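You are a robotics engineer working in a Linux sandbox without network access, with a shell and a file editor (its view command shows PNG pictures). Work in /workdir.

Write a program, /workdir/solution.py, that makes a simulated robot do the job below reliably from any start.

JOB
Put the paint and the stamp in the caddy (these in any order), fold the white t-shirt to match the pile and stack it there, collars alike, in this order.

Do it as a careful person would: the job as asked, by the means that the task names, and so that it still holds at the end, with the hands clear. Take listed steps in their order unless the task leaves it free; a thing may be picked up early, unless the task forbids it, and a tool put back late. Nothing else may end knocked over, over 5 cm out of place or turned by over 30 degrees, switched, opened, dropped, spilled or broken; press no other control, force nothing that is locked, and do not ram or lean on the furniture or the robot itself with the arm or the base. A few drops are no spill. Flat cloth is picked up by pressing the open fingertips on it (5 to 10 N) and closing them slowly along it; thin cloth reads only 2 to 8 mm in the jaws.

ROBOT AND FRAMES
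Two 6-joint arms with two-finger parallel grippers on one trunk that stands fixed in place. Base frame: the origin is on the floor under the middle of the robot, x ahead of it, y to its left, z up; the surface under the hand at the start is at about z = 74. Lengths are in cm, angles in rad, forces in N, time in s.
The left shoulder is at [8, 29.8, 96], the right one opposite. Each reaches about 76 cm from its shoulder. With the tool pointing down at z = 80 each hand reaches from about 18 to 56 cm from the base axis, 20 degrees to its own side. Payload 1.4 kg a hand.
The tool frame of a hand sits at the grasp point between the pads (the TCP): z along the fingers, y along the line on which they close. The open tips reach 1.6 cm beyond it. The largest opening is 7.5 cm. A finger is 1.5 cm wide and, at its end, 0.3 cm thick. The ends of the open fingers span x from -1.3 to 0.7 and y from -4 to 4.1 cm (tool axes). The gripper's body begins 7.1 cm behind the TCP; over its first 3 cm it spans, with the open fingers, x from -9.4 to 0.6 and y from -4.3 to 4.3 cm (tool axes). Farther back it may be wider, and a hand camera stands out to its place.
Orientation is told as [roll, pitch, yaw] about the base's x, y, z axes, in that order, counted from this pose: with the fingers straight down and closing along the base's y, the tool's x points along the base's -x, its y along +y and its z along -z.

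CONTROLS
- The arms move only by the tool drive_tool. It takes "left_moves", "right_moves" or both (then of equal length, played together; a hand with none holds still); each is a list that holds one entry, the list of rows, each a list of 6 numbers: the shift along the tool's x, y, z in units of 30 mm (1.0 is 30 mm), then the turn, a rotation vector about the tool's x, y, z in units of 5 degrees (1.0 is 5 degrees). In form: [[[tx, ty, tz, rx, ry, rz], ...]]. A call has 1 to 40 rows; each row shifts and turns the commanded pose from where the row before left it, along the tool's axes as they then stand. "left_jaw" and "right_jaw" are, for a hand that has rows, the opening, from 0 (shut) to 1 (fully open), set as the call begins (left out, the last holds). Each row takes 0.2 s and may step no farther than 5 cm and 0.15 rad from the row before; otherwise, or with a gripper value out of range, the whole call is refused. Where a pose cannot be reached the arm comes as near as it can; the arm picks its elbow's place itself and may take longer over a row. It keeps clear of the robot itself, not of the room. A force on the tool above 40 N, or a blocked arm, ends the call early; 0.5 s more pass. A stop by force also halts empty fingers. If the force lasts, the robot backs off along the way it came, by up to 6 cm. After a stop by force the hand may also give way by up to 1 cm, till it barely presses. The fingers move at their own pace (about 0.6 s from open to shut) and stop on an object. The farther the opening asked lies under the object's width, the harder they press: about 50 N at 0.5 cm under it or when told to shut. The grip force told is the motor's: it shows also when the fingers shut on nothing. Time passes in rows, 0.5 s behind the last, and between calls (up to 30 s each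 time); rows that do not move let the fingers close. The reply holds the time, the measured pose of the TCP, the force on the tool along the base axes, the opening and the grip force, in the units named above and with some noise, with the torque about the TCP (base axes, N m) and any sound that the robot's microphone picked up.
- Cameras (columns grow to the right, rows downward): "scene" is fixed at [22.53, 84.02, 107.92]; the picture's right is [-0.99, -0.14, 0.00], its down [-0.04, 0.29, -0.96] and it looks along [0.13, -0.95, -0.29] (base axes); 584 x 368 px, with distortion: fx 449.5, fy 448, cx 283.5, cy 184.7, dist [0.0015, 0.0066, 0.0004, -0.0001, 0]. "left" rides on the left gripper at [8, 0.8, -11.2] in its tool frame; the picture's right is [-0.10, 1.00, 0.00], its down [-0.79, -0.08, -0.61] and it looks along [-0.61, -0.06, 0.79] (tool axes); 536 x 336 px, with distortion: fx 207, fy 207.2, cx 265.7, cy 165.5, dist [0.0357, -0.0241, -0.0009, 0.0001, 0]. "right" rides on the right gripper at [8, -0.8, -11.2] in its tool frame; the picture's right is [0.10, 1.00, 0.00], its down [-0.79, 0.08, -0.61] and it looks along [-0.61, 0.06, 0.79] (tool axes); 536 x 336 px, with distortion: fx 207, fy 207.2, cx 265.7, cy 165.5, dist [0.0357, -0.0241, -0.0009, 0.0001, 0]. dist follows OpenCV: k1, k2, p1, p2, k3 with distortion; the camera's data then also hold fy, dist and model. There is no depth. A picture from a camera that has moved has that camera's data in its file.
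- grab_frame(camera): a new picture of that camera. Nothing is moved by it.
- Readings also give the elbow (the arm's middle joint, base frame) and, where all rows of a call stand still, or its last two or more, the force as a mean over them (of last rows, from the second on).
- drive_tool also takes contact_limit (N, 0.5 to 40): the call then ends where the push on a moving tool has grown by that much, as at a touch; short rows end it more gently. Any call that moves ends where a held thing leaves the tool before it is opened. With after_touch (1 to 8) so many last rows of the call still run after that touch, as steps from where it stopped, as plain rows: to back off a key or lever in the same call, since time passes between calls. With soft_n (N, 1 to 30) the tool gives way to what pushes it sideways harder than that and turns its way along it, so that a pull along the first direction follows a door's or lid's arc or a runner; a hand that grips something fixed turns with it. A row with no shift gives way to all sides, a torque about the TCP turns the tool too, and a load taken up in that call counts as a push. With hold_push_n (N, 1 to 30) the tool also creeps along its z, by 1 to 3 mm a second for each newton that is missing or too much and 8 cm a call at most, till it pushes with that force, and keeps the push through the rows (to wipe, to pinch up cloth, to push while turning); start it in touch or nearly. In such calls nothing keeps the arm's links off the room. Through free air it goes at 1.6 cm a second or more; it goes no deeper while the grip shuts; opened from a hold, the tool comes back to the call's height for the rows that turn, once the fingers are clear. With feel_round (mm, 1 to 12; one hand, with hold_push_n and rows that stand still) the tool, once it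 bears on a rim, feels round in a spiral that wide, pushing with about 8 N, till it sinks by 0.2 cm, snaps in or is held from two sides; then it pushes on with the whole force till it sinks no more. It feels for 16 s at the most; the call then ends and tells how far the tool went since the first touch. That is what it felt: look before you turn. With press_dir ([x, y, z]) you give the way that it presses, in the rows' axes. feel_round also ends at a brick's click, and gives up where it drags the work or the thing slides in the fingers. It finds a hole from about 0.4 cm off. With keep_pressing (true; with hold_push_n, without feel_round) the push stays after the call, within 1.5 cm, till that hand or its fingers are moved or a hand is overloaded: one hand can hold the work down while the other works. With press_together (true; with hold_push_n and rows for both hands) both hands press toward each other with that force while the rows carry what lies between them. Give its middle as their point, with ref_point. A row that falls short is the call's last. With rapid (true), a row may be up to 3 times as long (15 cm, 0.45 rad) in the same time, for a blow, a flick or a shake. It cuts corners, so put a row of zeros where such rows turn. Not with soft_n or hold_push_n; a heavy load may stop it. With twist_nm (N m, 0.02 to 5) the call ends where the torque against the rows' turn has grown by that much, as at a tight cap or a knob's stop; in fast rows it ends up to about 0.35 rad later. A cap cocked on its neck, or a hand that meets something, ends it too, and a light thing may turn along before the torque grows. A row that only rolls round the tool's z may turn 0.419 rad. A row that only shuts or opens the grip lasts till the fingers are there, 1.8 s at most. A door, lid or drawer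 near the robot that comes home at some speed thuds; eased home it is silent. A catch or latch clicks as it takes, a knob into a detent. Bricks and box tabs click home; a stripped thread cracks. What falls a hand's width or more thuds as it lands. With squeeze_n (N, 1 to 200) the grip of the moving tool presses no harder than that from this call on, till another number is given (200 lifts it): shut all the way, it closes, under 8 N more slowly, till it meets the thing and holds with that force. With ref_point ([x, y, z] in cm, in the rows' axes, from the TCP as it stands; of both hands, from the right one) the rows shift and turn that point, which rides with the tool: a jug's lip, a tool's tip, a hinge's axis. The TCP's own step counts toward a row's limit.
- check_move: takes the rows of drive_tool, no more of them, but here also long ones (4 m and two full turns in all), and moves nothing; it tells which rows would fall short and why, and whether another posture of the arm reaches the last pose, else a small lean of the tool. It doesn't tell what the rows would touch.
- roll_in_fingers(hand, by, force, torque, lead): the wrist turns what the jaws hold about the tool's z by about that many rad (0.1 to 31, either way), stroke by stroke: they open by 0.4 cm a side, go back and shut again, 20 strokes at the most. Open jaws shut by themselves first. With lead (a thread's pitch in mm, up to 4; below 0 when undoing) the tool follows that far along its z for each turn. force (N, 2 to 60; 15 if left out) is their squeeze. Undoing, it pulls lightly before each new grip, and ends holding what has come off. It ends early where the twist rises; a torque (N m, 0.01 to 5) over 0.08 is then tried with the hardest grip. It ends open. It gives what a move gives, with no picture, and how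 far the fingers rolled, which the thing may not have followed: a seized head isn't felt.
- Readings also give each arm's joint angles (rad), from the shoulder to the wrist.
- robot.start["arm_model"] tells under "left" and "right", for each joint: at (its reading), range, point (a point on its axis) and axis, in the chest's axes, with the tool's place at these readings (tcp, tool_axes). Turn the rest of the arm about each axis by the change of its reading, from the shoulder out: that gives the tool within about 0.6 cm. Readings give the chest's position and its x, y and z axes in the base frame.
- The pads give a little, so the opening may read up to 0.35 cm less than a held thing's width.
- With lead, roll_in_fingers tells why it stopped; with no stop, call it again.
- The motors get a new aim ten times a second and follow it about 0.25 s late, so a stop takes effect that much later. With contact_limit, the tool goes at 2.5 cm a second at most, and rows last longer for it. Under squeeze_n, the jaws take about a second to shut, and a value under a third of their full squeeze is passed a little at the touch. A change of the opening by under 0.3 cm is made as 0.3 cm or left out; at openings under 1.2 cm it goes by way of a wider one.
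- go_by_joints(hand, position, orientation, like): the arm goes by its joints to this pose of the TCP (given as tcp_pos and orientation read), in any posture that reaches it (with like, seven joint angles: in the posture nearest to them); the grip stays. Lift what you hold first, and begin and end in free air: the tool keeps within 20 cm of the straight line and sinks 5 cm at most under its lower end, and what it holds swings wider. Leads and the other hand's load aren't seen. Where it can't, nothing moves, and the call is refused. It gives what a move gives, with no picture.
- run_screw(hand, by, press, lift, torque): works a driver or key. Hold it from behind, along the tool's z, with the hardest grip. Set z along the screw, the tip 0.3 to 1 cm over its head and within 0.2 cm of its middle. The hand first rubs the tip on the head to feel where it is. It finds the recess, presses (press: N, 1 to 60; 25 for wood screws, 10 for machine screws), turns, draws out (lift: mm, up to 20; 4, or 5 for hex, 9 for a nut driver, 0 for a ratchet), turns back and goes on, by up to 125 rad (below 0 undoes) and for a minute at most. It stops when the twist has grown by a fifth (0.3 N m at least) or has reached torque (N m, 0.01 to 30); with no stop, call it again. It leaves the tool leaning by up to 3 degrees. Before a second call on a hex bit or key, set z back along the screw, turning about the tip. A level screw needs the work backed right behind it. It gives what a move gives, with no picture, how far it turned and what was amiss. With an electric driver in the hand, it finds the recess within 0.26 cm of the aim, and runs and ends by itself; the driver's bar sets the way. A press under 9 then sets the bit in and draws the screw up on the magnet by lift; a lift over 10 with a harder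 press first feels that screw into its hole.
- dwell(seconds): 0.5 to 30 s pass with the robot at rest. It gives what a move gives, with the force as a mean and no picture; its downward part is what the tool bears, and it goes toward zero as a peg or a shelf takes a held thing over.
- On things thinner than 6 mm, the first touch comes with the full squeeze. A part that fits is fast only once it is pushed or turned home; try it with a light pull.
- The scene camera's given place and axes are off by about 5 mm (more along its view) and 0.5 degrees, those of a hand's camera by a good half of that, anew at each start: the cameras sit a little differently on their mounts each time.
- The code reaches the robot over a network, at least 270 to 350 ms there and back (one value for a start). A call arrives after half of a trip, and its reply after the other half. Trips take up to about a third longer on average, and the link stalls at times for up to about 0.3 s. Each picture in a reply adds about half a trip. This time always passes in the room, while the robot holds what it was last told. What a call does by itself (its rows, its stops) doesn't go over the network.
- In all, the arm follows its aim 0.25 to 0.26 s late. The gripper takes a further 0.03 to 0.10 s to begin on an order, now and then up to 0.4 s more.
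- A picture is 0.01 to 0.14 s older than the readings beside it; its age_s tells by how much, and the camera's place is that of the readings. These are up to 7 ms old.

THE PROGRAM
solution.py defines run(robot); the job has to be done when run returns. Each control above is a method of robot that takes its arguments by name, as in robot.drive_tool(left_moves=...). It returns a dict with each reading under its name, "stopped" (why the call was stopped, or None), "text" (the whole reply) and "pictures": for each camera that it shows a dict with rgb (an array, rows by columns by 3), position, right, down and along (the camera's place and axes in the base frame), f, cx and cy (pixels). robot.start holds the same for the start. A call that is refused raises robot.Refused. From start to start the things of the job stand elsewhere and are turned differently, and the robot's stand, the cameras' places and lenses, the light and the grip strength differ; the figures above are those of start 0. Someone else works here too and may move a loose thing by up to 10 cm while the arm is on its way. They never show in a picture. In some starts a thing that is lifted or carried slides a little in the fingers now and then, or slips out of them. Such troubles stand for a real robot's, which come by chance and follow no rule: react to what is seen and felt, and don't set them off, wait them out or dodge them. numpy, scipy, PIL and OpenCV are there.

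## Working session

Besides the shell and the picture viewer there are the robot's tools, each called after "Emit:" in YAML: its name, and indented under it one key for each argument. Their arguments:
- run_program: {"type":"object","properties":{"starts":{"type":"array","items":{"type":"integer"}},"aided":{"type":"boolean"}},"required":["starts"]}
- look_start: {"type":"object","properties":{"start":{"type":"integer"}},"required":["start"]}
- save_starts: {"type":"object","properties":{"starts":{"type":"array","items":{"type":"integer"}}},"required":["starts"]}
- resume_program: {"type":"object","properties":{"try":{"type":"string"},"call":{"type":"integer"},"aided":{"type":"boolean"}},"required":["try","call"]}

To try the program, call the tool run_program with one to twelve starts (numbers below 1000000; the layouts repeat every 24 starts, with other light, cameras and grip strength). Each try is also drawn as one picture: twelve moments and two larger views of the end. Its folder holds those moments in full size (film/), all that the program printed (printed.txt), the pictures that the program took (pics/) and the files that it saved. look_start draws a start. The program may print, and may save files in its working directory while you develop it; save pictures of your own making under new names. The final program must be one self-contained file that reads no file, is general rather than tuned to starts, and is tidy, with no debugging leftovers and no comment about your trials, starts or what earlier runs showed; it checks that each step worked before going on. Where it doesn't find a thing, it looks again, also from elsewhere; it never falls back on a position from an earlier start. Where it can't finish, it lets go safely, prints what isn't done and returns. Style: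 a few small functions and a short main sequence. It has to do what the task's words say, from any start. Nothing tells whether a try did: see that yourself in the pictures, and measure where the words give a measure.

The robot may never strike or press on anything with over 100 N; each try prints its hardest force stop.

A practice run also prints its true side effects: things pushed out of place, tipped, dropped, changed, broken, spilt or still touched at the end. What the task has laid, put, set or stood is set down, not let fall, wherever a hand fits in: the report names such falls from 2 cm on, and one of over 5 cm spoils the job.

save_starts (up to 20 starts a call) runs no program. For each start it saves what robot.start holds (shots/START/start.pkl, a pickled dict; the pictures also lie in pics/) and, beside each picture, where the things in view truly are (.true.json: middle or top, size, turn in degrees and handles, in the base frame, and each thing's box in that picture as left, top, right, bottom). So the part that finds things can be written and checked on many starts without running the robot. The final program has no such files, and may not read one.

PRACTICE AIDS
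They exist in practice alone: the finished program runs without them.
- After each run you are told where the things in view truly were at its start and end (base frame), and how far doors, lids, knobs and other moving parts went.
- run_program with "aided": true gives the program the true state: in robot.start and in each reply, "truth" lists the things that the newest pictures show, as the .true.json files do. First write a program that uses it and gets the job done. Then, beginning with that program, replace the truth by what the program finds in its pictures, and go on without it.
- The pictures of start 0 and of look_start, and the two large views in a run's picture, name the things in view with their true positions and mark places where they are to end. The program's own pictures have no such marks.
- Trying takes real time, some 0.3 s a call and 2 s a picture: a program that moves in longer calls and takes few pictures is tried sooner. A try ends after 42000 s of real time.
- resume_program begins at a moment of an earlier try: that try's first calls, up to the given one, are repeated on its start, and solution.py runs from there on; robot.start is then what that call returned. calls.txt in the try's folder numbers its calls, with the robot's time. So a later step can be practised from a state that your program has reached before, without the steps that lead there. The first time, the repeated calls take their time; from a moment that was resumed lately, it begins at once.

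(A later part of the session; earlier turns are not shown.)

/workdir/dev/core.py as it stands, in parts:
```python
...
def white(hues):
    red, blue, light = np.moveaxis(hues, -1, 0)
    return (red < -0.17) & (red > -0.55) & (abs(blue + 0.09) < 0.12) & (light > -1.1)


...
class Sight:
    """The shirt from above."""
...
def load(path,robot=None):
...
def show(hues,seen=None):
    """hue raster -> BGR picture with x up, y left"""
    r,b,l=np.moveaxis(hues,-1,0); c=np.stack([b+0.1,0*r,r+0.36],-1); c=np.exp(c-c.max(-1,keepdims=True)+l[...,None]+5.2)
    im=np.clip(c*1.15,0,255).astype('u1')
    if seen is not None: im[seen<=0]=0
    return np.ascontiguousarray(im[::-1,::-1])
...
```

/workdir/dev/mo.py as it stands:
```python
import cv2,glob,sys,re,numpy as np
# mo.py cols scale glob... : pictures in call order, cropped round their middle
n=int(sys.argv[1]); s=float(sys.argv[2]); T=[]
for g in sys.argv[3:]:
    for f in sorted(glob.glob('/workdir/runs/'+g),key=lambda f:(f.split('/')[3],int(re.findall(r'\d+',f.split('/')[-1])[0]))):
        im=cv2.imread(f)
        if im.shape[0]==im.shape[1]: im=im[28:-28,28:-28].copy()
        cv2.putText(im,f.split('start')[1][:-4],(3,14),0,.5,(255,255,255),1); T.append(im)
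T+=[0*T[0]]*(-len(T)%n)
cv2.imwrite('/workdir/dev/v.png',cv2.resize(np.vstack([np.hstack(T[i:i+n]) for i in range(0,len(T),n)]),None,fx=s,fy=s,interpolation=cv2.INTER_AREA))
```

```bash
cd /workdir/runs; for s in 98 102 103 106 107 110 111 114 115 116 117 167; do echo "== $s"; grep -n -B2 MISSED 037_start$s/log.txt | grep -v "^--" | cut -c1-235; done | head -120
```

```text
== 98
564-#605 t=1347.5 w=10328 out/lay_by_corners/pinch/press_on/travel | l [28.83 -1.89 87.9 ] F[-1.8, 1.4, -0.3] o3.5 g0.0 | r [56.7  11.28 78.57] F[0.6, 1.2, 0.6] o3.5 g0.2 left hand out of reach, approached as far as the arm can: row 3 
565-#606 t=1348.5 w=10329 out/lay_by_corners/pinch/press_on/travel | l [30.57  1.46 88.17] F[2.3, -0.7, -0.9] o3.5 g0.0
566:MISSED the left hand fell short
586-#627 t=1389.5 w=10381 out/lay_by_corners/pinch/press_on/travel | l [28.17 -3.49 87.71] F[-3.7, 2.4, -0.5] o3.5 g0.1 | r [56.92 11.26 78.56] F[-9.7, -6.5, 0.7] o3.5 g0.1 left hand out of reach, approached as far as the arm can: row 
587-#628 t=1390.5 w=10384 out/lay_by_corners/pinch/press_on/travel | l [29.65 -0.1  87.89] F[2.1, -2.3, -1.3] o3.5 g0.1
588:MISSED the left hand fell short
== 102
151-#182 t=385.8 w=2152 out/lay_by_corners/pinch/press_on/travel | l [28.1  -1.99 87.54] F[1.9, -2.1, 0.2] o3.45 g0.1 | r [57.83 10.06 78.65] F[4.0, 3.4, 0.0] o3.48 g0.1 left hand out of reach, approached as far as the arm can: row 2 (
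152-#183 t=386.9 w=2154 out/lay_by_corners/pinch/press_on/travel | l [30.    1.17 88.24] F[1.6, -2.0, -0.4] o3.45 g0.1
153:MISSED the left hand fell short
== 103
150-   stop -0.2 5.423331746277937 [ 24.31 -30.83  76.15] [ 55.31 -43.38  76.62]
151-#184 t=391.1 w=2448 lay_by_corners/spread/lay/sweep/move | l [ 27.82 -26.83  79.69] F[1.1, 3.1, -1.4] o0.32 g52.4 | r [ 55.57 -38.22  77.83] F[0.9, -0.6, -0.7] o0.32 g52.1 left hand out of reach, approached as far as the arm can: r
152:MISSED the left hand fell short
175-#207 t=435.5 w=2869 halve/open_out/lay_by_corners/pinch/grip | l [39.03  2.53 74.52] F[0.5, -0.4, 1.6] o0.0 g40.3
176-#208 t=437.4 w=2904 halve/open_out/lay_by_corners/pinch/move | l [39.43  2.04 77.7 ] F[1.3, -0.1, -1.3] o0.0 g39.4
177:MISSED a pinch is empty
199-#233 t=480.5 w=3114 t/lay_by_diagonal/take_corner/pinch/grip | r [37.51 -1.29 75.94] F[-1.0, -1.4, 9.6] o0.0 g39.2
200-#234 t=482.4 w=3117 t/lay_by_diagonal/take_corner/pinch/move | r [37.17 -1.33 77.8 ] F[3.8, 2.9, -1.7] o0.0 g39.9
201:MISSED a pinch is empty
223-#259 t=522.9 w=3172 t/lay_by_diagonal/take_corner/pinch/grip | r [ 23.97 -15.14  76.01] F[1.3, -1.5, 9.0] o0.0 g40.4
224-#260 t=524.3 w=3175 t/lay_by_diagonal/take_corner/pinch/move | r [ 23.65 -15.    77.92] F[-0.5, -0.4, 0.2] o0.0 g40.2
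225:MISSED a pinch is empty
247-#285 t=566.1 w=3238 t/lay_by_diagonal/take_corner/pinch/grip | l [38.65 -0.28 75.48] F[-0.6, -0.4, 4.7] o0.0 g39.9
248-#286 t=567.9 w=3240 t/lay_by_diagonal/take_corner/pinch/move | l [37.85  0.54 77.71] F[2.6, -2.8, -1.3] o0.0 g40.0
249:MISSED a pinch is empty
271-#311 t=612.2 w=3297 t/lay_by_diagonal/take_corner/pinch/grip | l [37.25  1.39 73.72] F[1.7, -0.6, 0.9] o0.0 g40.0
272-#312 t=614.1 w=3300 t/lay_by_diagonal/take_corner/pinch/move | l [37.96  0.61 77.82] F[0.4, -0.9, -0.9] o0.0 g39.8
273:MISSED a pinch is empty
295-#337 t=658.1 w=3369 t/lay_by_diagonal/take_corner/pinch/grip | l [38.42 -0.52 75.48] F[1.0, -2.1, 5.9] o0.0 g39.5
296-#338 t=659.9 w=3371 t/lay_by_diagonal/take_corner/pinch/move | l [37.65  0.11 77.74] F[-0.3, 1.3, -0.9] o0.0 g40.2
297:MISSED a pinch is empty
319-#363 t=701.8 w=3439 t/lay_by_diagonal/take_corner/pinch/grip | r [ 23.94 -15.08  75.98] F[1.0, -1.2, 8.3] o0.0 g40.0
320-#364 t=703.3 w=3441 t/lay_by_diagonal/take_corner/pinch/move | r [ 23.51 -14.84  78.03] F[1.3, 1.0, -2.1] o0.0 g39.6
321:MISSED a pinch is empty
343-#389 t=745.1 w=3499 t/lay_by_diagonal/take_corner/pinch/grip | l [37.42  0.76 74.39] F[-0.2, -0.4, 1.9] o0.0 g40.1
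344-#390 t=747.0 w=3501 t/lay_by_diagonal/take_corner/pinch/move | l [37.82  0.32 77.71] F[0.9, -1.2, -0.7] o0.0 g39.9
345:MISSED a pinch is empty
== 106
175-spread [66.  0.] 0.0 1
176-#208 t=439.4 w=3458 lay_by_corners/spread/lay/sweep/move | l [22.5  24.13 86.07] F[1.6, -1.5, 0.1] o0.59 g7.1 | r [ 33.86 -12.65  86.31] F[0.6, -0.3, -1.1] o0.37 g6.4 left hand out of reach, approached as far as the arm can: row 5 
177:MISSED the left hand fell short
411-#449 t=974.4 w=8993 out/lay_by_diagonal/take_tail/sweep/move | l [49.64 23.9  97.14] F[2.4, 0.5, 1.9] o0.25 g57.2
412-#450 t=977.8 w=9039 pen_out/lay_by_diagonal/take_tail/travel | r [40.47 -3.01 89.22] F[-6.1, -4.8, -2.0] o7.47 g0.1
413:MISSED no cloth where it was expected
432-#470 t=1028.7 w=9613 out/lay_by_diagonal/take_tail/sweep/move | l [50.01 23.48 97.39] F[-1.3, 1.0, 1.0] o0.47 g57.1
433-#471 t=1032.2 w=9656 pen_out/lay_by_diagonal/take_tail/travel | r [40.65 -2.39 89.27] F[-9.0, -6.5, -2.2] o7.47 g0.1
434:MISSED no cloth where it was expected
== 107
== 110
88-#131 t=261.1 w=517 t/lay_by_diagonal/take_corner/pinch/grip | r [ 28.85 -16.97  75.59] F[0.1, -0.4, 7.5] o0.0 g44.6
89-#132 t=262.6 w=537 t/lay_by_diagonal/take_corner/pinch/move | r [ 28.99 -17.01  78.02] F[1.5, 2.1, -2.0] o0.0 g44.7
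90:MISSED a pinch is empty
== 111
== 114
== 115
108-#157 t=319.4 w=707 out/lay_by_diagonal/take_tail/sweep/move | l [48.1  33.45 97.19] F[-0.4, -1.1, 0.8] o0.26 g50.3
109-#158 t=323.5 w=777 pen_out/lay_by_diagonal/take_tail/travel | r [35.87  3.91 93.55] F[-1.4, -3.0, -0.6] o7.5 g0.0
110:MISSED no cloth where it was expected
137-#187 t=385.3 w=1703 diagonal/take_tail/pinch/press_on/travel | r [50.28 30.   86.18] F[-2.7, -3.8, 1.6] o3.5 g0.1 right hand out of reach, approached as far as the arm can: row 5 (row 5: the arm is stretched; short by 2.3 cm and 0.
138-#188 t=386.5 w=1726 diagonal/take_tail/pinch/press_on/travel | r [49.03 25.75 83.55] F[4.3, 7.0, -2.1] o3.5 g0.0
139:MISSED the right hand fell short
181-#234 t=488.3 w=3407 diagonal/take_tail/pinch/press_on/travel | l [53.43  1.19 88.45] F[-7.4, 4.7, -1.1] o3.5 g0.0 left hand out of reach, approached as far as the arm can: row 2 (row 2: the arm would meet the other arm; short by 1.
182-#235 t=489.4 w=3431 diagonal/take_tail/pinch/press_on/travel | l [52.17  4.43 88.28] F[4.0, -2.8, 0.1] o3.5 g0.1
183:MISSED the left hand fell short
250-#307 t=653.8 w=5932 diagonal/take_tail/pinch/press_on/travel | l [52.17  1.5  88.23] F[-5.8, 3.9, -1.3] o3.5 g0.1 left hand out of reach, approached as far as the arm can: row 2 (row 2: the arm would meet the other arm; short by 0.
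251-#308 t=654.9 w=5946 diagonal/take_tail/pinch/press_on/travel | l [50.67  4.62 88.18] F[5.5, -3.4, 1.3] o3.5 g0.0
252:MISSED the left hand fell short
== 116
== 117
151-   stop -0.2 5.911274955459413 [ 24.7  -30.98  76.15] [ 54.77 -43.2   76.6 ]
152-#182 t=405.1 w=2657 lay_by_corners/spread/lay/sweep/move | l [ 28.26 -27.57  80.17] F[-0.5, 4.5, 0.1] o0.25 g55.9 | r [ 55.17 -37.87  77.97] F[-2.0, 1.5, 0.3] o0.25 g57.0 left hand out of reach, approached as far as the arm can: ro
153:MISSED the left hand fell short
349-#397 t=898.5 w=7147 pen_out/lay_by_diagonal/take_tail/travel | l [25.69 43.81 99.98] F[-0.3, 0.6, 0.3] o7.45 g0.1
350-#398 t=899.9 w=7173 out/lay_by_diagonal/take_tail/sweep/move | r [ 19.56 -24.27  80.43] F[1.2, 0.4, -2.5] o0.28 g56.2 right hand out of reach, approached as far as the arm can: row 2 (row 2: the arm would meet the robot's body; sho
351:MISSED the right hand fell short
496-#532 t=1207.5 w=9927 halve/open_out/lay_by_corners/pinch/grip | l [42.17  3.31 75.51] F[1.8, -1.1, 8.2] o0.0 g43.0
497-#533 t=1209.3 w=9946 halve/open_out/lay_by_corners/pinch/move | l [41.39  3.78 77.71] F[0.3, -0.2, -3.3] o0.0 g42.6
498:MISSED a pinch is empty
546-#586 t=1321.9 w=10511 halve/open_out/lay_by_corners/pinch/grip | l [47.61  8.33 75.45] F[1.2, 0.5, 7.6] o0.0 g42.6
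547-#587 t=1323.8 w=10534 halve/open_out/lay_by_corners/pinch/move | l [47.25  8.43 77.76] F[-2.8, 2.0, -0.6] o0.0 g43.1
548:MISSED a pinch is empty
== 167
121-spread [26.  0.] 3.14 -1
122-#152 t=316.1 w=1360 lay_by_corners/spread/lay/sweep/move | l [60.25 14.33 91.17] F[-3.0, 1.3, -0.1] o0.0 g38.2 | r [ 60.2  -13.8   90.85] F[-3.4, -1.9, 0.2] o0.27 g49.7 stopped in row 7 (left hand): the held thing left the tool; th
123:MISSED the left hand fell short
230-#254 t=549.0 w=4055 out/lay_by_corners/pinch/press_on/travel | l [59.29 -9.43 79.07] F[7.0, -4.0, -0.7] o3.51 g0.2 | r [26.83  3.09 87.23] F[-0.1, -0.9, 0.6] o3.47 g0.1 right hand out of reach, approached as far as the arm can: row
231-#255 t=550.0 w=4057 out/lay_by_corners/pinch/press_on/travel | r [28.34  0.29 87.85] F[2.1, 3.5, 0.3] o3.47 g0.1
232:MISSED the right hand fell short
```

```bash
cd /workdir/runs; sed -n 552,566p 037_start98/log.txt | cut -c1-420; echo; sed -n 140,153p 037_start102/log.txt | cut -c1-420; echo;  sed -n 221,232p 037_start167/log.txt | cut -c1-420; echo; sed -n 168,177p 037_start106/log.txt | cut -c1-420
```

```text
#593 t=1324.5 w=10295 lve/open_out/find_shirt/see_shirt/travel | l [25.58 43.7  99.85] F[0.7, -0.4, 0.4] o3.54 g0.1 | r [ 39.47 -11.57  92.17] F[6.2, 2.1, 1.7] o7.5 g0.1
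#595 t=1328.2 w=10300 lve/open_out/find_shirt/see_shirt/travel | l [49.05 10.52 96.53] F[1.6, -1.7, -0.1] o7.5 g0.0 | r [ 25.88 -43.76 100.28] F[0.6, -0.2, -0.2] o7.5 g0.1
#597 t=1331.9 w=10304 lve/open_out/find_shirt/see_shirt/travel | l [ 25.81  43.82 100.  ] F[3.2, 1.6, 2.3] o7.5 g0.1 | r [ 53.49 -14.07  94.89] F[5.4, 1.5, 1.7] o7.5 g0.0
#599 t=1335.5 w=10309 lve/open_out/find_shirt/see_shirt/travel | l [25.56 43.75 99.93] F[0.9, -0.1, 0.4] o7.5 g0.0 | r [27.43 -5.04 91.71] F[-1.6, -2.4, -0.3] o7.5 g0.0
LIE 3 area 919.625 face False flaw 1.94 cuffs True waist None
TRUTH o600 [[37.6, -22.8, 74.2], [63.6, -7.8, 74.4], [56.0, 13.8, 77.1], [30.1, -6.4, 75.9]] [48.1, -1.8, 74.6] 0.61 78.9 area 919.625 {}
   hold ['BY_SLEEVES'] [26.35 -7.15] [57.25 12.7 ] 0.01
   tight 0.9
#601 t=1342.7 w=10318 out/lay_by_corners/pinch/press_on/travel | l [33.09  1.63 89.8 ] F[1.9, -1.4, 0.9] o3.5 g0.0 | r [56.42 11.72 79.26] F[-2.2, -1.6, 0.1] o3.5 g0.0 left hand out of reach, approached as far as the arm can: row 23 (row 23: the arm would meet the other arm; short by 1.1 cm and 0.017 rad)
#602 t=1343.8 w=10319 out/lay_by_corners/pinch/press_on/travel | l [34.21  5.11 89.67] F[0.8, -0.8, 0.5] o3.5 g0.1
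#603 t=1345.0 w=10321 out/lay_by_corners/pinch/press_on/travel | l [31.36  0.5  89.07] F[0.1, 0.1, 1.2] o3.5 g0.1 | r [56.52 11.6  78.73] F[-2.0, -1.9, 0.5] o3.5 g0.0 left hand out of reach, approached as far as the arm can: row 2 (row 2: the arm would meet the other arm; short by 1.7 cm and 0.017 rad)
#604 t=1346.0 w=10323 out/lay_by_corners/pinch/press_on/travel | l [32.54  4.14 89.03] F[2.6, -1.0, -1.2] o3.5 g0.0
#605 t=1347.5 w=10328 out/lay_by_corners/pinch/press_on/travel | l [28.83 -1.89 87.9 ] F[-1.8, 1.4, -0.3] o3.5 g0.0 | r [56.7  11.28 78.57] F[0.6, 1.2, 0.6] o3.5 g0.2 left hand out of reach, approached as far as the arm can: row 3 (row 3: the arm would meet the other arm; short by 2.1 cm and 0.017 rad)
#606 t=1348.5 w=10329 out/lay_by_corners/pinch/press_on/travel | l [30.57  1.46 88.17] F[2.3, -0.7, -0.9] o3.5 g0.0
MISSED the left hand fell short

#172 t=367.9 w=2119 lve/open_out/find_shirt/see_shirt/travel | l [25.7  43.78 99.97] F[1.3, 0.1, 0.1] o3.45 g0.0 | r [ 54.46 -15.35  94.64] F[2.6, 1.2, 1.1] o7.5 g0.0
#174 t=372.0 w=2125 lve/open_out/find_shirt/see_shirt/travel | l [47.32 12.91 96.25] F[-5.9, 2.9, -2.7] o7.47 g0.0 | r [ 25.93 -43.88  99.98] F[2.7, -1.1, 0.7] o7.5 g0.1
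#176 t=376.1 w=2131 lve/open_out/find_shirt/see_shirt/travel | l [ 26.04  43.81 100.04] F[2.0, 1.0, 0.7] o7.47 g0.0 | r [27.54 -7.3  92.23] F[-3.3, -4.6, -1.5] o7.5 g0.1
LIE 2 area 713.625 face False flaw 4.42 cuffs True waist None
TRUTH o177 [[42.3, -23.2, 74.2], [63.8, -6.2, 74.2], [57.2, 8.9, 76.1], [25.2, -7.6, 74.3]] [50.0, -7.7, 76.2] 0.49 77.8 area 713.625 {}
   hold ['BY_SLEEVES'] [26.31 -7.78] [58.76 11.23] 0.05
   tight 0.7
#178 t=381.2 w=2139 out/lay_by_corners/pinch/press_on/travel | l [31.74 -0.68 88.12] F[0.6, -0.9, 1.9] o3.45 g0.0 | r [57.99 10.41 79.57] F[1.2, 0.8, 1.0] o3.48 g0.0 left hand out of reach, approached as far as the arm can: row 14 (row 14: the arm would meet the other arm; short by 3.8 cm and 0.105 rad)
#179 t=382.3 w=2140 out/lay_by_corners/pinch/press_on/travel | l [33.1   2.96 88.45] F[2.9, -2.5, -0.1] o3.45 g0.0
#180 t=383.5 w=2145 out/lay_by_corners/pinch/press_on/travel | l [29.71 -1.17 87.91] F[0.3, 1.5, 1.1] o3.45 g0.1 | r [57.8  10.21 78.76] F[1.2, 0.8, 1.4] o3.48 g0.2 left hand out of reach, approached as far as the arm can: row 2 (row 2: the arm would meet the other arm; short by 0.5 cm and 0.017 rad)
#181 t=384.6 w=2146 out/lay_by_corners/pinch/press_on/travel | l [31.22  2.37 88.34] F[1.8, -1.3, 0.0] o3.45 g0.1
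#182 t=385.8 w=2152 out/lay_by_corners/pinch/press_on/travel | l [28.1  -1.99 87.54] F[1.9, -2.1, 0.2] o3.45 g0.1 | r [57.83 10.06 78.65] F[4.0, 3.4, 0.0] o3.48 g0.1 left hand out of reach, approached as far as the arm can: row 2 (row 2: the arm would meet the other arm; short by 1.6 cm and 0.017 rad)
#183 t=386.9 w=2154 out/lay_by_corners/pinch/press_on/travel | l [30.    1.17 88.24] F[1.6, -2.0, -0.4] o3.45 g0.1
MISSED the left hand fell short

#248 t=536.9 w=4039 lve/open_out/find_shirt/see_shirt/travel | l [33.38  7.52 91.94] F[5.1, -3.8, 0.7] o7.49 g0.0 | r [ 25.75 -43.79  99.96] F[1.5, -0.5, 0.6] o7.49 g0.2
LIE 4 area 703.875 face False flaw 4.41 cuffs True waist None
TRUTH o249 [[65.3, 5.4, 74.2], [40.9, 21.3, 75.0], [24.5, 7.5, 74.3], [58.2, -8.3, 76.5]] [49.2, 7.3, 75.0] 0.48 77.9 area 703.875 {}
   hold ['BY_SLEEVES'] [ 60.27 -10.24] [25.78  7.25] 0.04
   tight 0.7
#250 t=544.2 w=4048 out/lay_by_corners/pinch/press_on/travel | l [58.97 -9.64 79.33] F[-7.4, 4.2, 0.9] o3.51 g0.1 | r [30.18  1.86 88.15] F[2.1, 2.0, 0.6] o3.47 g0.0 right hand out of reach, approached as far as the arm can: row 24 (row 24: the arm would meet the other arm; short by 1.6 cm and 0.052 rad)
#251 t=545.4 w=4050 out/lay_by_corners/pinch/press_on/travel | r [31.37 -1.63 88.23] F[0.0, 1.2, -1.7] o3.47 g0.0
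#252 t=546.6 w=4052 out/lay_by_corners/pinch/press_on/travel | l [59.3  -9.18 78.91] F[-0.1, -0.6, 0.3] o3.51 g0.0 | r [27.97  2.62 87.71] F[-0.4, -3.4, 0.7] o3.47 g0.1 right hand out of reach, approached as far as the arm can: row 2 (row 2: the arm would meet the other arm; short by 0.4 cm and 0.0 rad)
#253 t=547.6 w=4053 out/lay_by_corners/pinch/press_on/travel | r [29.2  -0.26 87.9 ] F[2.6, 2.2, -0.8] o3.47 g0.1
#254 t=549.0 w=4055 out/lay_by_corners/pinch/press_on/travel | l [59.29 -9.43 79.07] F[7.0, -4.0, -0.7] o3.51 g0.2 | r [26.83  3.09 87.23] F[-0.1, -0.9, 0.6] o3.47 g0.1 right hand out of reach, approached as far as the arm can: row 2 (row 2: the arm would meet the other arm; short by 0.6 cm and 0.0 rad)
#255 t=550.0 w=4057 out/lay_by_corners/pinch/press_on/travel | r [28.34  0.29 87.85] F[2.1, 3.5, 0.3] o3.47 g0.1
MISSED the right hand fell short

   hold ['BY_SLEEVES'] [22.45 24.58] [ 35.66 -10.91] 0.13
   tight 0.6
#203 t=426.9 w=3178 out/lay_by_corners/pinch/press_on/travel | l [22.53 24.47 79.3 ] F[0.2, -0.5, 1.7] o3.5 g0.0 | r [ 36.16 -11.63  79.52] F[-1.0, -0.2, 1.3] o3.5 g0.1
#204 t=428.0 w=3183 n_out/lay_by_corners/pinch/press_on/move | l [22.39 24.58 77.72] F[-0.3, 0.2, 1.5] o3.5 g0.1 | r [ 35.9  -11.61  77.84] F[-0.2, 0.6, 0.9] o3.5 g0.1
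#205 t=429.9 w=3215 e/open_out/lay_by_corners/pinch/press_on | l [22.26 24.59 75.74] F[-0.5, 1.6, 4.7] o3.5 g0.1 | r [ 35.86 -11.41  75.93] F[-0.1, -0.9, 7.1] o3.5 g0.1
#206 t=435.6 w=3370 halve/open_out/lay_by_corners/pinch/grip | l [22.09 24.6  75.7 ] F[0.3, -1.1, 4.0] o0.62 g9.5 | r [ 36.54 -11.05  75.94] F[0.0, -0.3, 5.3] o0.37 g7.9
#207 t=437.1 w=3407 halve/open_out/lay_by_corners/pinch/move | l [22.08 24.65 78.03] F[-0.4, 0.5, -2.2] o0.59 g7.6 | r [ 35.68 -11.65  77.79] F[0.2, -0.2, -0.9] o0.37 g6.9
spread [66.  0.] 0.0 1
#208 t=439.4 w=3458 lay_by_corners/spread/lay/sweep/move | l [22.5  24.13 86.07] F[1.6, -1.5, 0.1] o0.59 g7.1 | r [ 33.86 -12.65  86.31] F[0.6, -0.3, -1.1] o0.37 g6.4 left hand out of reach, approached as far as the arm can: row 5 (row 5: the arm would meet the robot's body; short by 0.6 cm and 0.035 rad)
MISSED the left hand fell short
```

```bash
cd /workdir/dev; python3 mo.py 7 0.8 '037_start103/[ohk]*.png' '037_start117/[ohk]*.png'
```

```text
(no output)
```

View /workdir/dev/v.png

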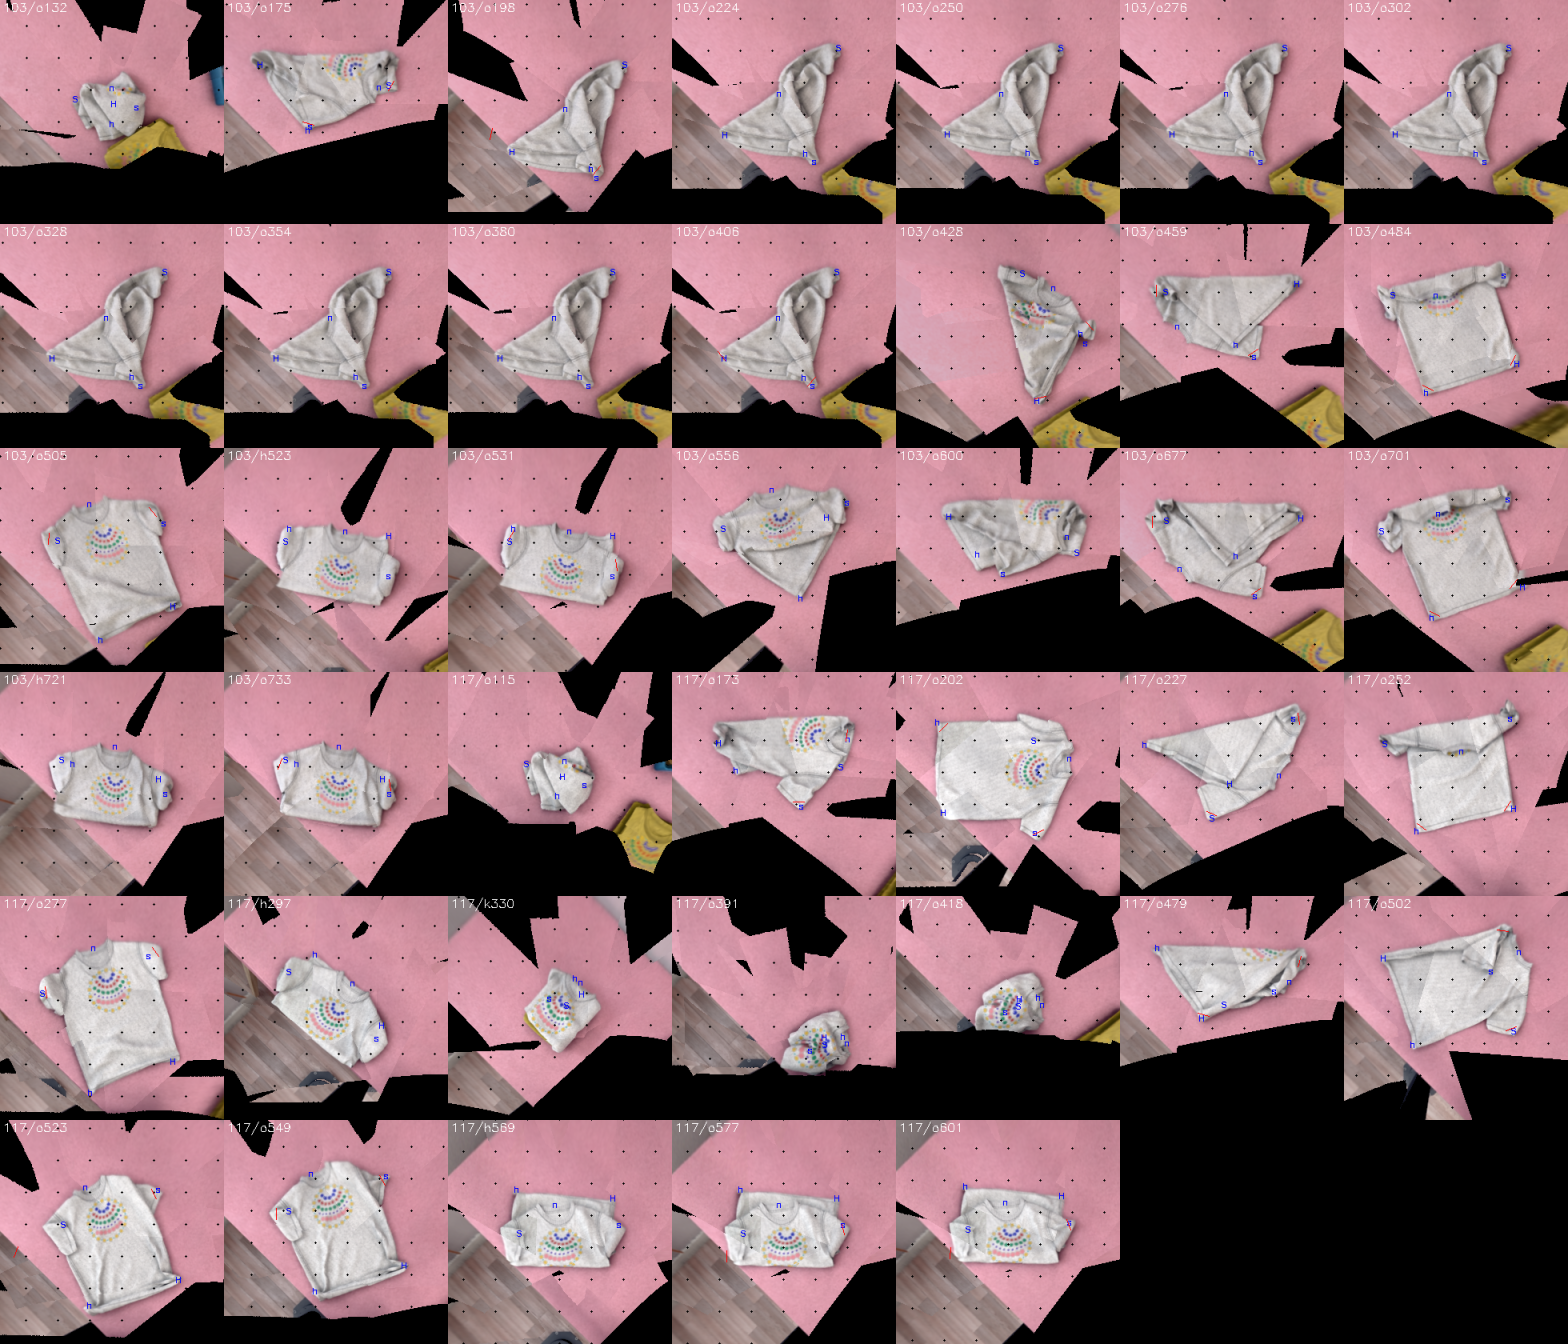

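```bash
cd /workdir/dev; cat p2_vision.py p4_survey.py
```

```text
# ---------------------------------------------------------------- pictures

class View:
    """A picture of a hand camera, with the readings of both arms when it was taken."""

    def __init__(self, rig, hand, picture):
        self.rig, self.hand, self.lens = rig, hand, picture
        self.read = {h: rig.read(h) for h in HANDS}
        self.opening = rig.opening(hand)
        axes = np.column_stack([picture[k] for k in ("right", "down", "along")])
        p, R = self.read[hand]
        self.mount = R.T @ (picture["position"] - p), R.T @ axes
        self.q = joints(hand, p, R)[0]
        rgb = np.asarray(picture["rgb"], np.float32) + 4
        self.shade = np.log(rgb.mean(2))
        self.rgb = cv2.GaussianBlur(rgb, (0, 0), 0.8)
        self.clear = self.unhidden()
        self.known_hues = None

    def camera(self, error=None):
        error = self.rig.error[self.hand] if error is None else error
        p, R = corrected(self.hand, self.read[self.hand], error, self.q)
        return p + R @ (self.mount[0] + error[16:]), R @ turn(error[13:16]) @ self.mount[1]

    def pixels(self, points, camera=None, kind=np.float32):
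        """Columns and rows at which points appear; far outside the picture if they don't."""
        p, R = camera or self.camera()
        c = (points - p) @ R
        x, y = (c[..., i] / np.maximum(c[..., 2], 1e-3) for i in (0, 1))
        k1, k2, p1, p2, k3 = self.lens["dist"]
        r2 = np.minimum(x * x + y * y, 3.0)
        bulge = 1 + r2 * (k1 + r2 * (k2 + r2 * k3))
        u = self.lens["f"] * (x * bulge + 2 * p1 * x * y + p2 * (r2 + 2 * x * x)) + self.lens["cx"]
        v = self.lens["fy"] * (y * bulge + 2 * p2 * x * y + p1 * (r2 + 2 * y * y)) + self.lens["cy"]
        return [np.clip(np.where(c[..., 2] > 0.5, w, -999), -999, 1999).astype(kind) for w in (u, v)]

    def unhidden(self):
        """The pixels that show neither this hand's gripper, nor either arm, nor their shelf."""
        clear = np.ones(self.shade.shape, np.uint8)
        half = self.opening / 2
        solids = [[(x, s * (half + y), z) for x, y, z in
                   [(1, -.3, 2), (-1.6, -.3, 2), (1, .7, 2), (-1.6, .7, 2), (1.2, -.3, -7.5), (1.2, 3.6, -6.4),
                    (-9.6, -.3, -6.4), (-9.6, 3.6, -6.4)]] for s in (-1, 1)]
        solids.append([(x, y, z) for x in (1.2, -9.6) for y in (-5.4, 5.4) for z in (-6.6, -14)])
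        for solid in solids:
            outline = np.column_stack(self.pixels(np.array(solid), self.mount))
            cv2.fillConvexPoly(clear, cv2.convexHull(outline.astype(np.int32)), 0)
        camera = self.camera()
        shelf = np.stack(np.meshgrid(np.linspace(-10, 16.3, 14), np.linspace(-44, 44, 45), [79.5, 86]), -1)
        outline = np.column_stack(self.pixels(shelf.reshape(-1, 3), camera))
        outline = outline[(np.abs(outline - [268, 168]) < [480, 400]).all(1)]
        if len(outline) > 2:
            cv2.fillConvexPoly(clear, cv2.convexHull(outline.astype(np.int32)), 0)
        for hand in HANDS:
            links, R = chain(hand, joints(hand, *self.read[hand])[0])
            links = np.vstack([BASE[hand] - 10 * UP, links[:-1], links[-1] - R @ [3, 0, 4]])
            links = links[:3] if hand == self.hand else links
            for ball in np.linspace(links[:-1], links[1:], 8).reshape(-1, 3):
                depth = (ball - camera[0]) @ camera[1][:, 2]
                if depth > 7:
                    u, v = self.pixels(ball, camera)
                    stretch = np.linalg.norm(ball - camera[0]) / depth
                    cv2.circle(clear, (int(u), int(v)), int(6.5 * self.lens["f"] * min(stretch, 2) / depth), 0, -1)
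        return cv2.erode(clear, np.ones((7, 7), np.uint8), borderValue=0)

    def hues(self, cast=None):
        """Log red/green, log blue/green and log brightness, all counted from the table's."""
        if cast is None and self.known_hues is not None:
            return self.known_hues
        red, green, blue = np.log(self.rgb).transpose(2, 0, 1)
        hues = np.dstack([red - green, blue - green, np.log(self.rgb.max(2))])
        hues[..., :2] -= self.rig.cast[self.hand] if cast is None else cast
        table = hues[(np.abs(hues[..., :2]).max(-1) < 0.06) & (hues[..., 2] > 4.3), 2]
        hues[..., 2] -= np.median(table) if len(table) > 2000 else 5.2
        self.known_hues = hues if cast is None else None
        return hues

    def sample(self, image, points, camera=None):
        return cv2.remap(image.astype(np.float32), *self.pixels(points, camera), cv2.INTER_LINEAR)


def bare(hues):
    red, blue, light = np.moveaxis(hues, -1, 0)
    return (red > -0.13) & (red < 0.3) & (abs(blue - 0.33 * red) < 0.075) & (light > -1.2)


def white(hues):
    red, blue, light = np.moveaxis(hues, -1, 0)
    return (red < -0.17) & (red > -0.55) & (abs(blue + 0.09) < 0.12) & (light > -1.1)


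def yellow(hues):
    red, blue, light = np.moveaxis(hues, -1, 0)
    return (blue < -0.45) & (red < -0.28 - 0.2 * blue) & (light > -1.6)


def teal(hues):
    red, blue, light = np.moveaxis(hues, -1, 0)
    return (red < -0.75) & (blue > -0.1) & (light > -1.8)


def scarlet(hues):
    red, blue, light = np.moveaxis(hues, -1, 0)
    return (red > 0.5) & (blue < 0.55) & (light > -0.7)


def wooden(hues):
    red, blue, light = np.moveaxis(hues, -1, 0)
    return (blue < -0.24) & (red > -0.28 - 0.2 * blue) & (red < 0.45) & (light > -1.1)


def colour_cast(views):
    """The table's hue in a camera: the reddest of the commonest hues."""
    hues = np.vstack([v.hues(cast=0.0)[(v.clear > 0) & (v.rgb.max(2) > 66)] for v in views])
    edges = np.arange(-0.8, 1.2, 0.02)
    count = ndimage.gaussian_filter(np.histogram2d(hues[:, 0], hues[:, 1], (edges, edges))[0], 1)
    peaks = np.argwhere((count == ndimage.maximum_filter(count, 7)) & (count > 0.15 * count.max()))
    return edges[peaks[np.argmax(peaks.sum(1))]] + 0.01


class Grid:
    """A raster on the table: rows run along x, columns along y."""

    def __init__(self, low, high, cell):
        self.low, self.cell = np.asarray(low, float), cell
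        axes = [np.arange(a, b, cell) for a, b in zip(low, high)]
        self.xy = np.stack(np.meshgrid(*axes, indexing="ij"), -1)

    def points(self, height=0.0):
        return np.dstack([self.xy, np.full(self.xy.shape[:2], TABLE + height)])

    def place(self, index):
        return self.low + np.asarray(index) * self.cell

    def value(self, image, xy):
        index = np.moveaxis((np.asarray(xy, float) - self.low) / self.cell, -1, 0)
        flat = ndimage.map_coordinates(image.astype(np.float32), index.reshape(2, -1), order=1)
        return flat.reshape(index.shape[1:])

    def disc(self, radius):
        size = 2 * int(round(radius / self.cell)) + 1
        return cv2.getStructuringElement(cv2.MORPH_ELLIPSE, (size, size))

    def opened(self, mask, radius):
        return cv2.morphologyEx(mask.astype(np.uint8), cv2.MORPH_OPEN, self.disc(radius)) > 0

    def closed(self, mask, radius):
        return cv2.morphologyEx(mask.astype(np.uint8), cv2.MORPH_CLOSE, self.disc(radius)) > 0

    def distance(self, mask):
        """Distance to the outline of a mask: negative inside it."""
        return (ndimage.distance_transform_edt(~mask) - ndimage.distance_transform_edt(mask)) * self.cell


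def largest(mask):
    labels, count = ndimage.label(mask)
    return labels == 1 + np.argmax(np.bincount(labels.ravel())[1:]) if count else mask


def convex(mask):
    corners = [cv2.convexHull(np.argwhere(mask)[:, ::-1].astype(np.int32))] if mask.any() else []
    return cv2.fillPoly(np.zeros(mask.shape, np.uint8), corners, 1) > 0


def from_above(views, grid, height):
    """The hues on a level plane, each from the view that shows it best, and how well (0: not at all)."""
    points = grid.points(height)
    best, hues = np.zeros(points.shape[:2], np.float32), np.zeros(points.shape, np.float32)
    for view in views:
        camera = view.camera()
        ray = points - camera[0]
        worth = (view.sample(view.clear, points, camera) > 0.99) * ray[..., 2] ** 2 / (ray ** 2).sum(-1) ** 1.5
        seen = view.sample(view.hues(), points, camera)
        better = (worth > best) & (seen[..., 2] > -1.8)
        hues[better], best[better] = seen[better], worth[better]
    return hues, best


def printed(grid, hues, cloth):
    """The places well inside a piece of cloth whose hue isn't the cloth's own."""
    inner = grid.distance(cloth) < -1.3
    plain = np.median(hues[inner], 0) if inner.any() else np.zeros(3)
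    return grid.xy[inner & (np.linalg.norm((hues - plain)[..., :2], axis=-1) > 0.25) & (hues[..., 2] > -1.1)]


# ---------------------------------------------------------------- calibration on the table's grain

def grain(view, grid):
    """The table's fine grain as a view shows it from above, and where it does."""
    points, camera = grid.points(), view.camera()
    usable = cv2.erode((bare(view.hues()) & (view.clear > 0)).astype(np.uint8), np.ones((5, 5), np.uint8))
    steep = np.linalg.norm(points - camera[0], axis=-1) < 2.2 * (camera[0][2] - TABLE)
    mask = ((view.sample(usable, points, camera) > 0.99) & steep).astype(np.float32)

    def mean(image, sigma):
        return cv2.GaussianBlur(image * mask, (0, 0), sigma) / (cv2.GaussianBlur(mask, (0, 0), sigma) + 1e-3)

    shade = view.sample(view.shade, points, camera)
    fine = cv2.GaussianBlur((shade - mean(shade, 3)) * mask, (0, 0), 0.7)
    return fine / (np.sqrt(mean(fine ** 2, 6)) + 1e-3) * mask, cv2.blur(mask, (25, 25))


def matches(first, second, search):
    """Raster places of patches of grain in one view, and where they lie in another."""
    (a, a_cover), (b, b_cover), half = first, second, 12
    found = []
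    for i, j in np.argwhere((a_cover[::16, ::16] > 0.95) & (b_cover[::16, ::16] > 0.7)) * 16:
        reach = half + search
        if min(i, j, a.shape[0] - 1 - i, a.shape[1] - 1 - j) < reach:
            continue
        fit = cv2.matchTemplate(b[i - reach:i + reach + 1, j - reach:j + reach + 1],
                                a[i - half:i + half + 1, j - half:j + half + 1], cv2.TM_CCORR)
        r, c = np.unravel_index(np.argmax(fit), fit.shape)
        if 0 < min(r, c) and max(r, c) < 2 * search and fit[r, c] > 0.3 * (2 * half + 1) ** 2:
            peak = [(up - down) / (2 * (2 * fit[r, c] - up - down))
                    for down, up in (fit[[r - 1, r + 1], c], fit[r, [c - 1, c + 1]])]
            found.append([i, j, i + r - search + peak[0], j + c - search + peak[1]])
    found = np.array(found).reshape(-1, 4)
    if len(found) < 9:
        return found[:0]
    agreed = cv2.findHomography(found[:, :2], found[:, 2:], cv2.RANSAC, 1.2)[1].ravel() > 0
    return found[agreed] if agreed.sum() >= 9 else found[:0]


def calibrate(rig, views, search):
    """Fit the errors of both arms so that all views agree on the grain; return what is left over."""
    grid = Grid((-5, -90), (95, 70), 0.25)
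    grains, cameras = [grain(v, grid) for v in views], [v.camera() for v in views]
    pairs, rays = [], []
    for i in range(len(views)):
        for j in range(i):
            found = matches(grains[i], grains[j], int(search / grid.cell))
            for match in found[::max(1, len(found) // 12)]:
                pairs.append((i, j))
                rays.append([(at(grid.place(index), 0) - cameras[k][0]) @ cameras[k][1]
                             for k, index in ((i, match[:2]), (j, match[2:]))])
    pairs, rays = np.array(pairs).reshape(-1, 2), np.array(rays)
    sides = np.array([HANDS.index(v.hand) for v in views])
    if len(pairs) < 100 or np.count_nonzero(sides[pairs[:, 0]] != sides[pairs[:, 1]]) < 20:
        return np.inf

    def misfit(x):
        errors = dict(zip(HANDS, x.reshape(2, -1) * ERROR_SIZE))
        p, R = map(np.array, zip(*[v.camera(errors[v.hand]) for v in views]))
        d = np.einsum("nkij,nkj->nki", R[pairs], rays)
        spots = p[pairs][..., :2] + d[..., :2] * ((TABLE - p[pairs][..., 2]) / d[..., 2])[..., None]
        rest = [corrected(h, (BASE[h] + [35, 0, -12], DOWN), errors[h])[0] - BASE[h] - [35, 0, -12] for h in HANDS]
        return np.r_[(spots[:, 0] - spots[:, 1]).ravel() / 0.5, x, np.ravel(rest) / 0.5]

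    x = np.concatenate([rig.error[h] / ERROR_SIZE for h in HANDS])
    fit = least_squares(misfit, x, loss="soft_l1", max_nfev=15)
    rig.error = dict(zip(HANDS, fit.x.reshape(2, -1) * ERROR_SIZE))
    return 0.5 * np.median(np.linalg.norm(fit.fun[:2 * len(pairs)].reshape(-1, 2), axis=1))


# ---------------------------------------------------------------- the first look round

TOUR = [(-10, 30, 27, 0, 0), (5, 44, 19, -55, 3), (20, 57, 17, 0, 30), (30, 45, 15, 65, 5),
        (35, 30, 27, 0, 0), (52, 50, 15, -30, 12), (55, 36, 25, -65, 0), (45, 33, 16, 20, -15)]
WIDE_TOUR = [(-30, 43, 20, 50, 2), (-45, 30, 27, 0, 0), (-80, 34, 25, 0, 0)]


def tour(rig):
    """Pictures of the whole table, from both hands."""
    views = []
    rig.travel({h: parked(h) for h in HANDS}, jaws={h: 7.5 for h in HANDS})
    for hand in HANDS:
        for stop in TOUR[::-1] + WIDE_TOUR if hand == "right" else TOUR:
            rig.travel({hand: outlook(hand, *stop)})
            views.append(rig.look(hand))
        rig.travel({hand: parked(hand)})
    return views


def survey(rig):
    """Look the table over and calibrate both arms on these pictures."""
    for widest in (5.5, 8.0, 11.0):
        views = tour(rig)
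        rig.cast = {h: colour_cast([v for v in views if v.hand == h]) for h in HANDS}
        calibrate(rig, views, widest)
        if calibrate(rig, views, 2.5) < 0.6:
            return views
    raise Failed("the arms could not be calibrated")
```

```bash
cd /workdir/dev; cat > t46.py <<'E'
from core import *
import sys
T=[]
for f in sys.argv[1:]:
    rig,views,t=load('/workdir/runs/'+f+'.pkl'); s=Sight(rig,views,rig.shirt)
    im=show(s.hues,s.seen); a=im.copy()
    for m,c in((s.on_table,(0,255,0)),(s.mask,(255,0,0))):
        cs,_=cv2.findContours(m[::-1,::-1].astype('u1').copy(),cv2.RETR_LIST,cv2.CHAIN_APPROX_NONE); cv2.drawContours(a,cs,-1,c,1)
    w=(white(s.hues)&(s.seen>0))[::-1,::-1]; b=im.copy(); b[w]=(255,255,0)
    T.append(np.vstack([a,b]))
cv2.imwrite('v.png',np.hstack(T))
E
python3 t46.py 037_start103/o224 037_start103/h523 037_start117/o523 037_start117/h569
```

```text
(no output)
```

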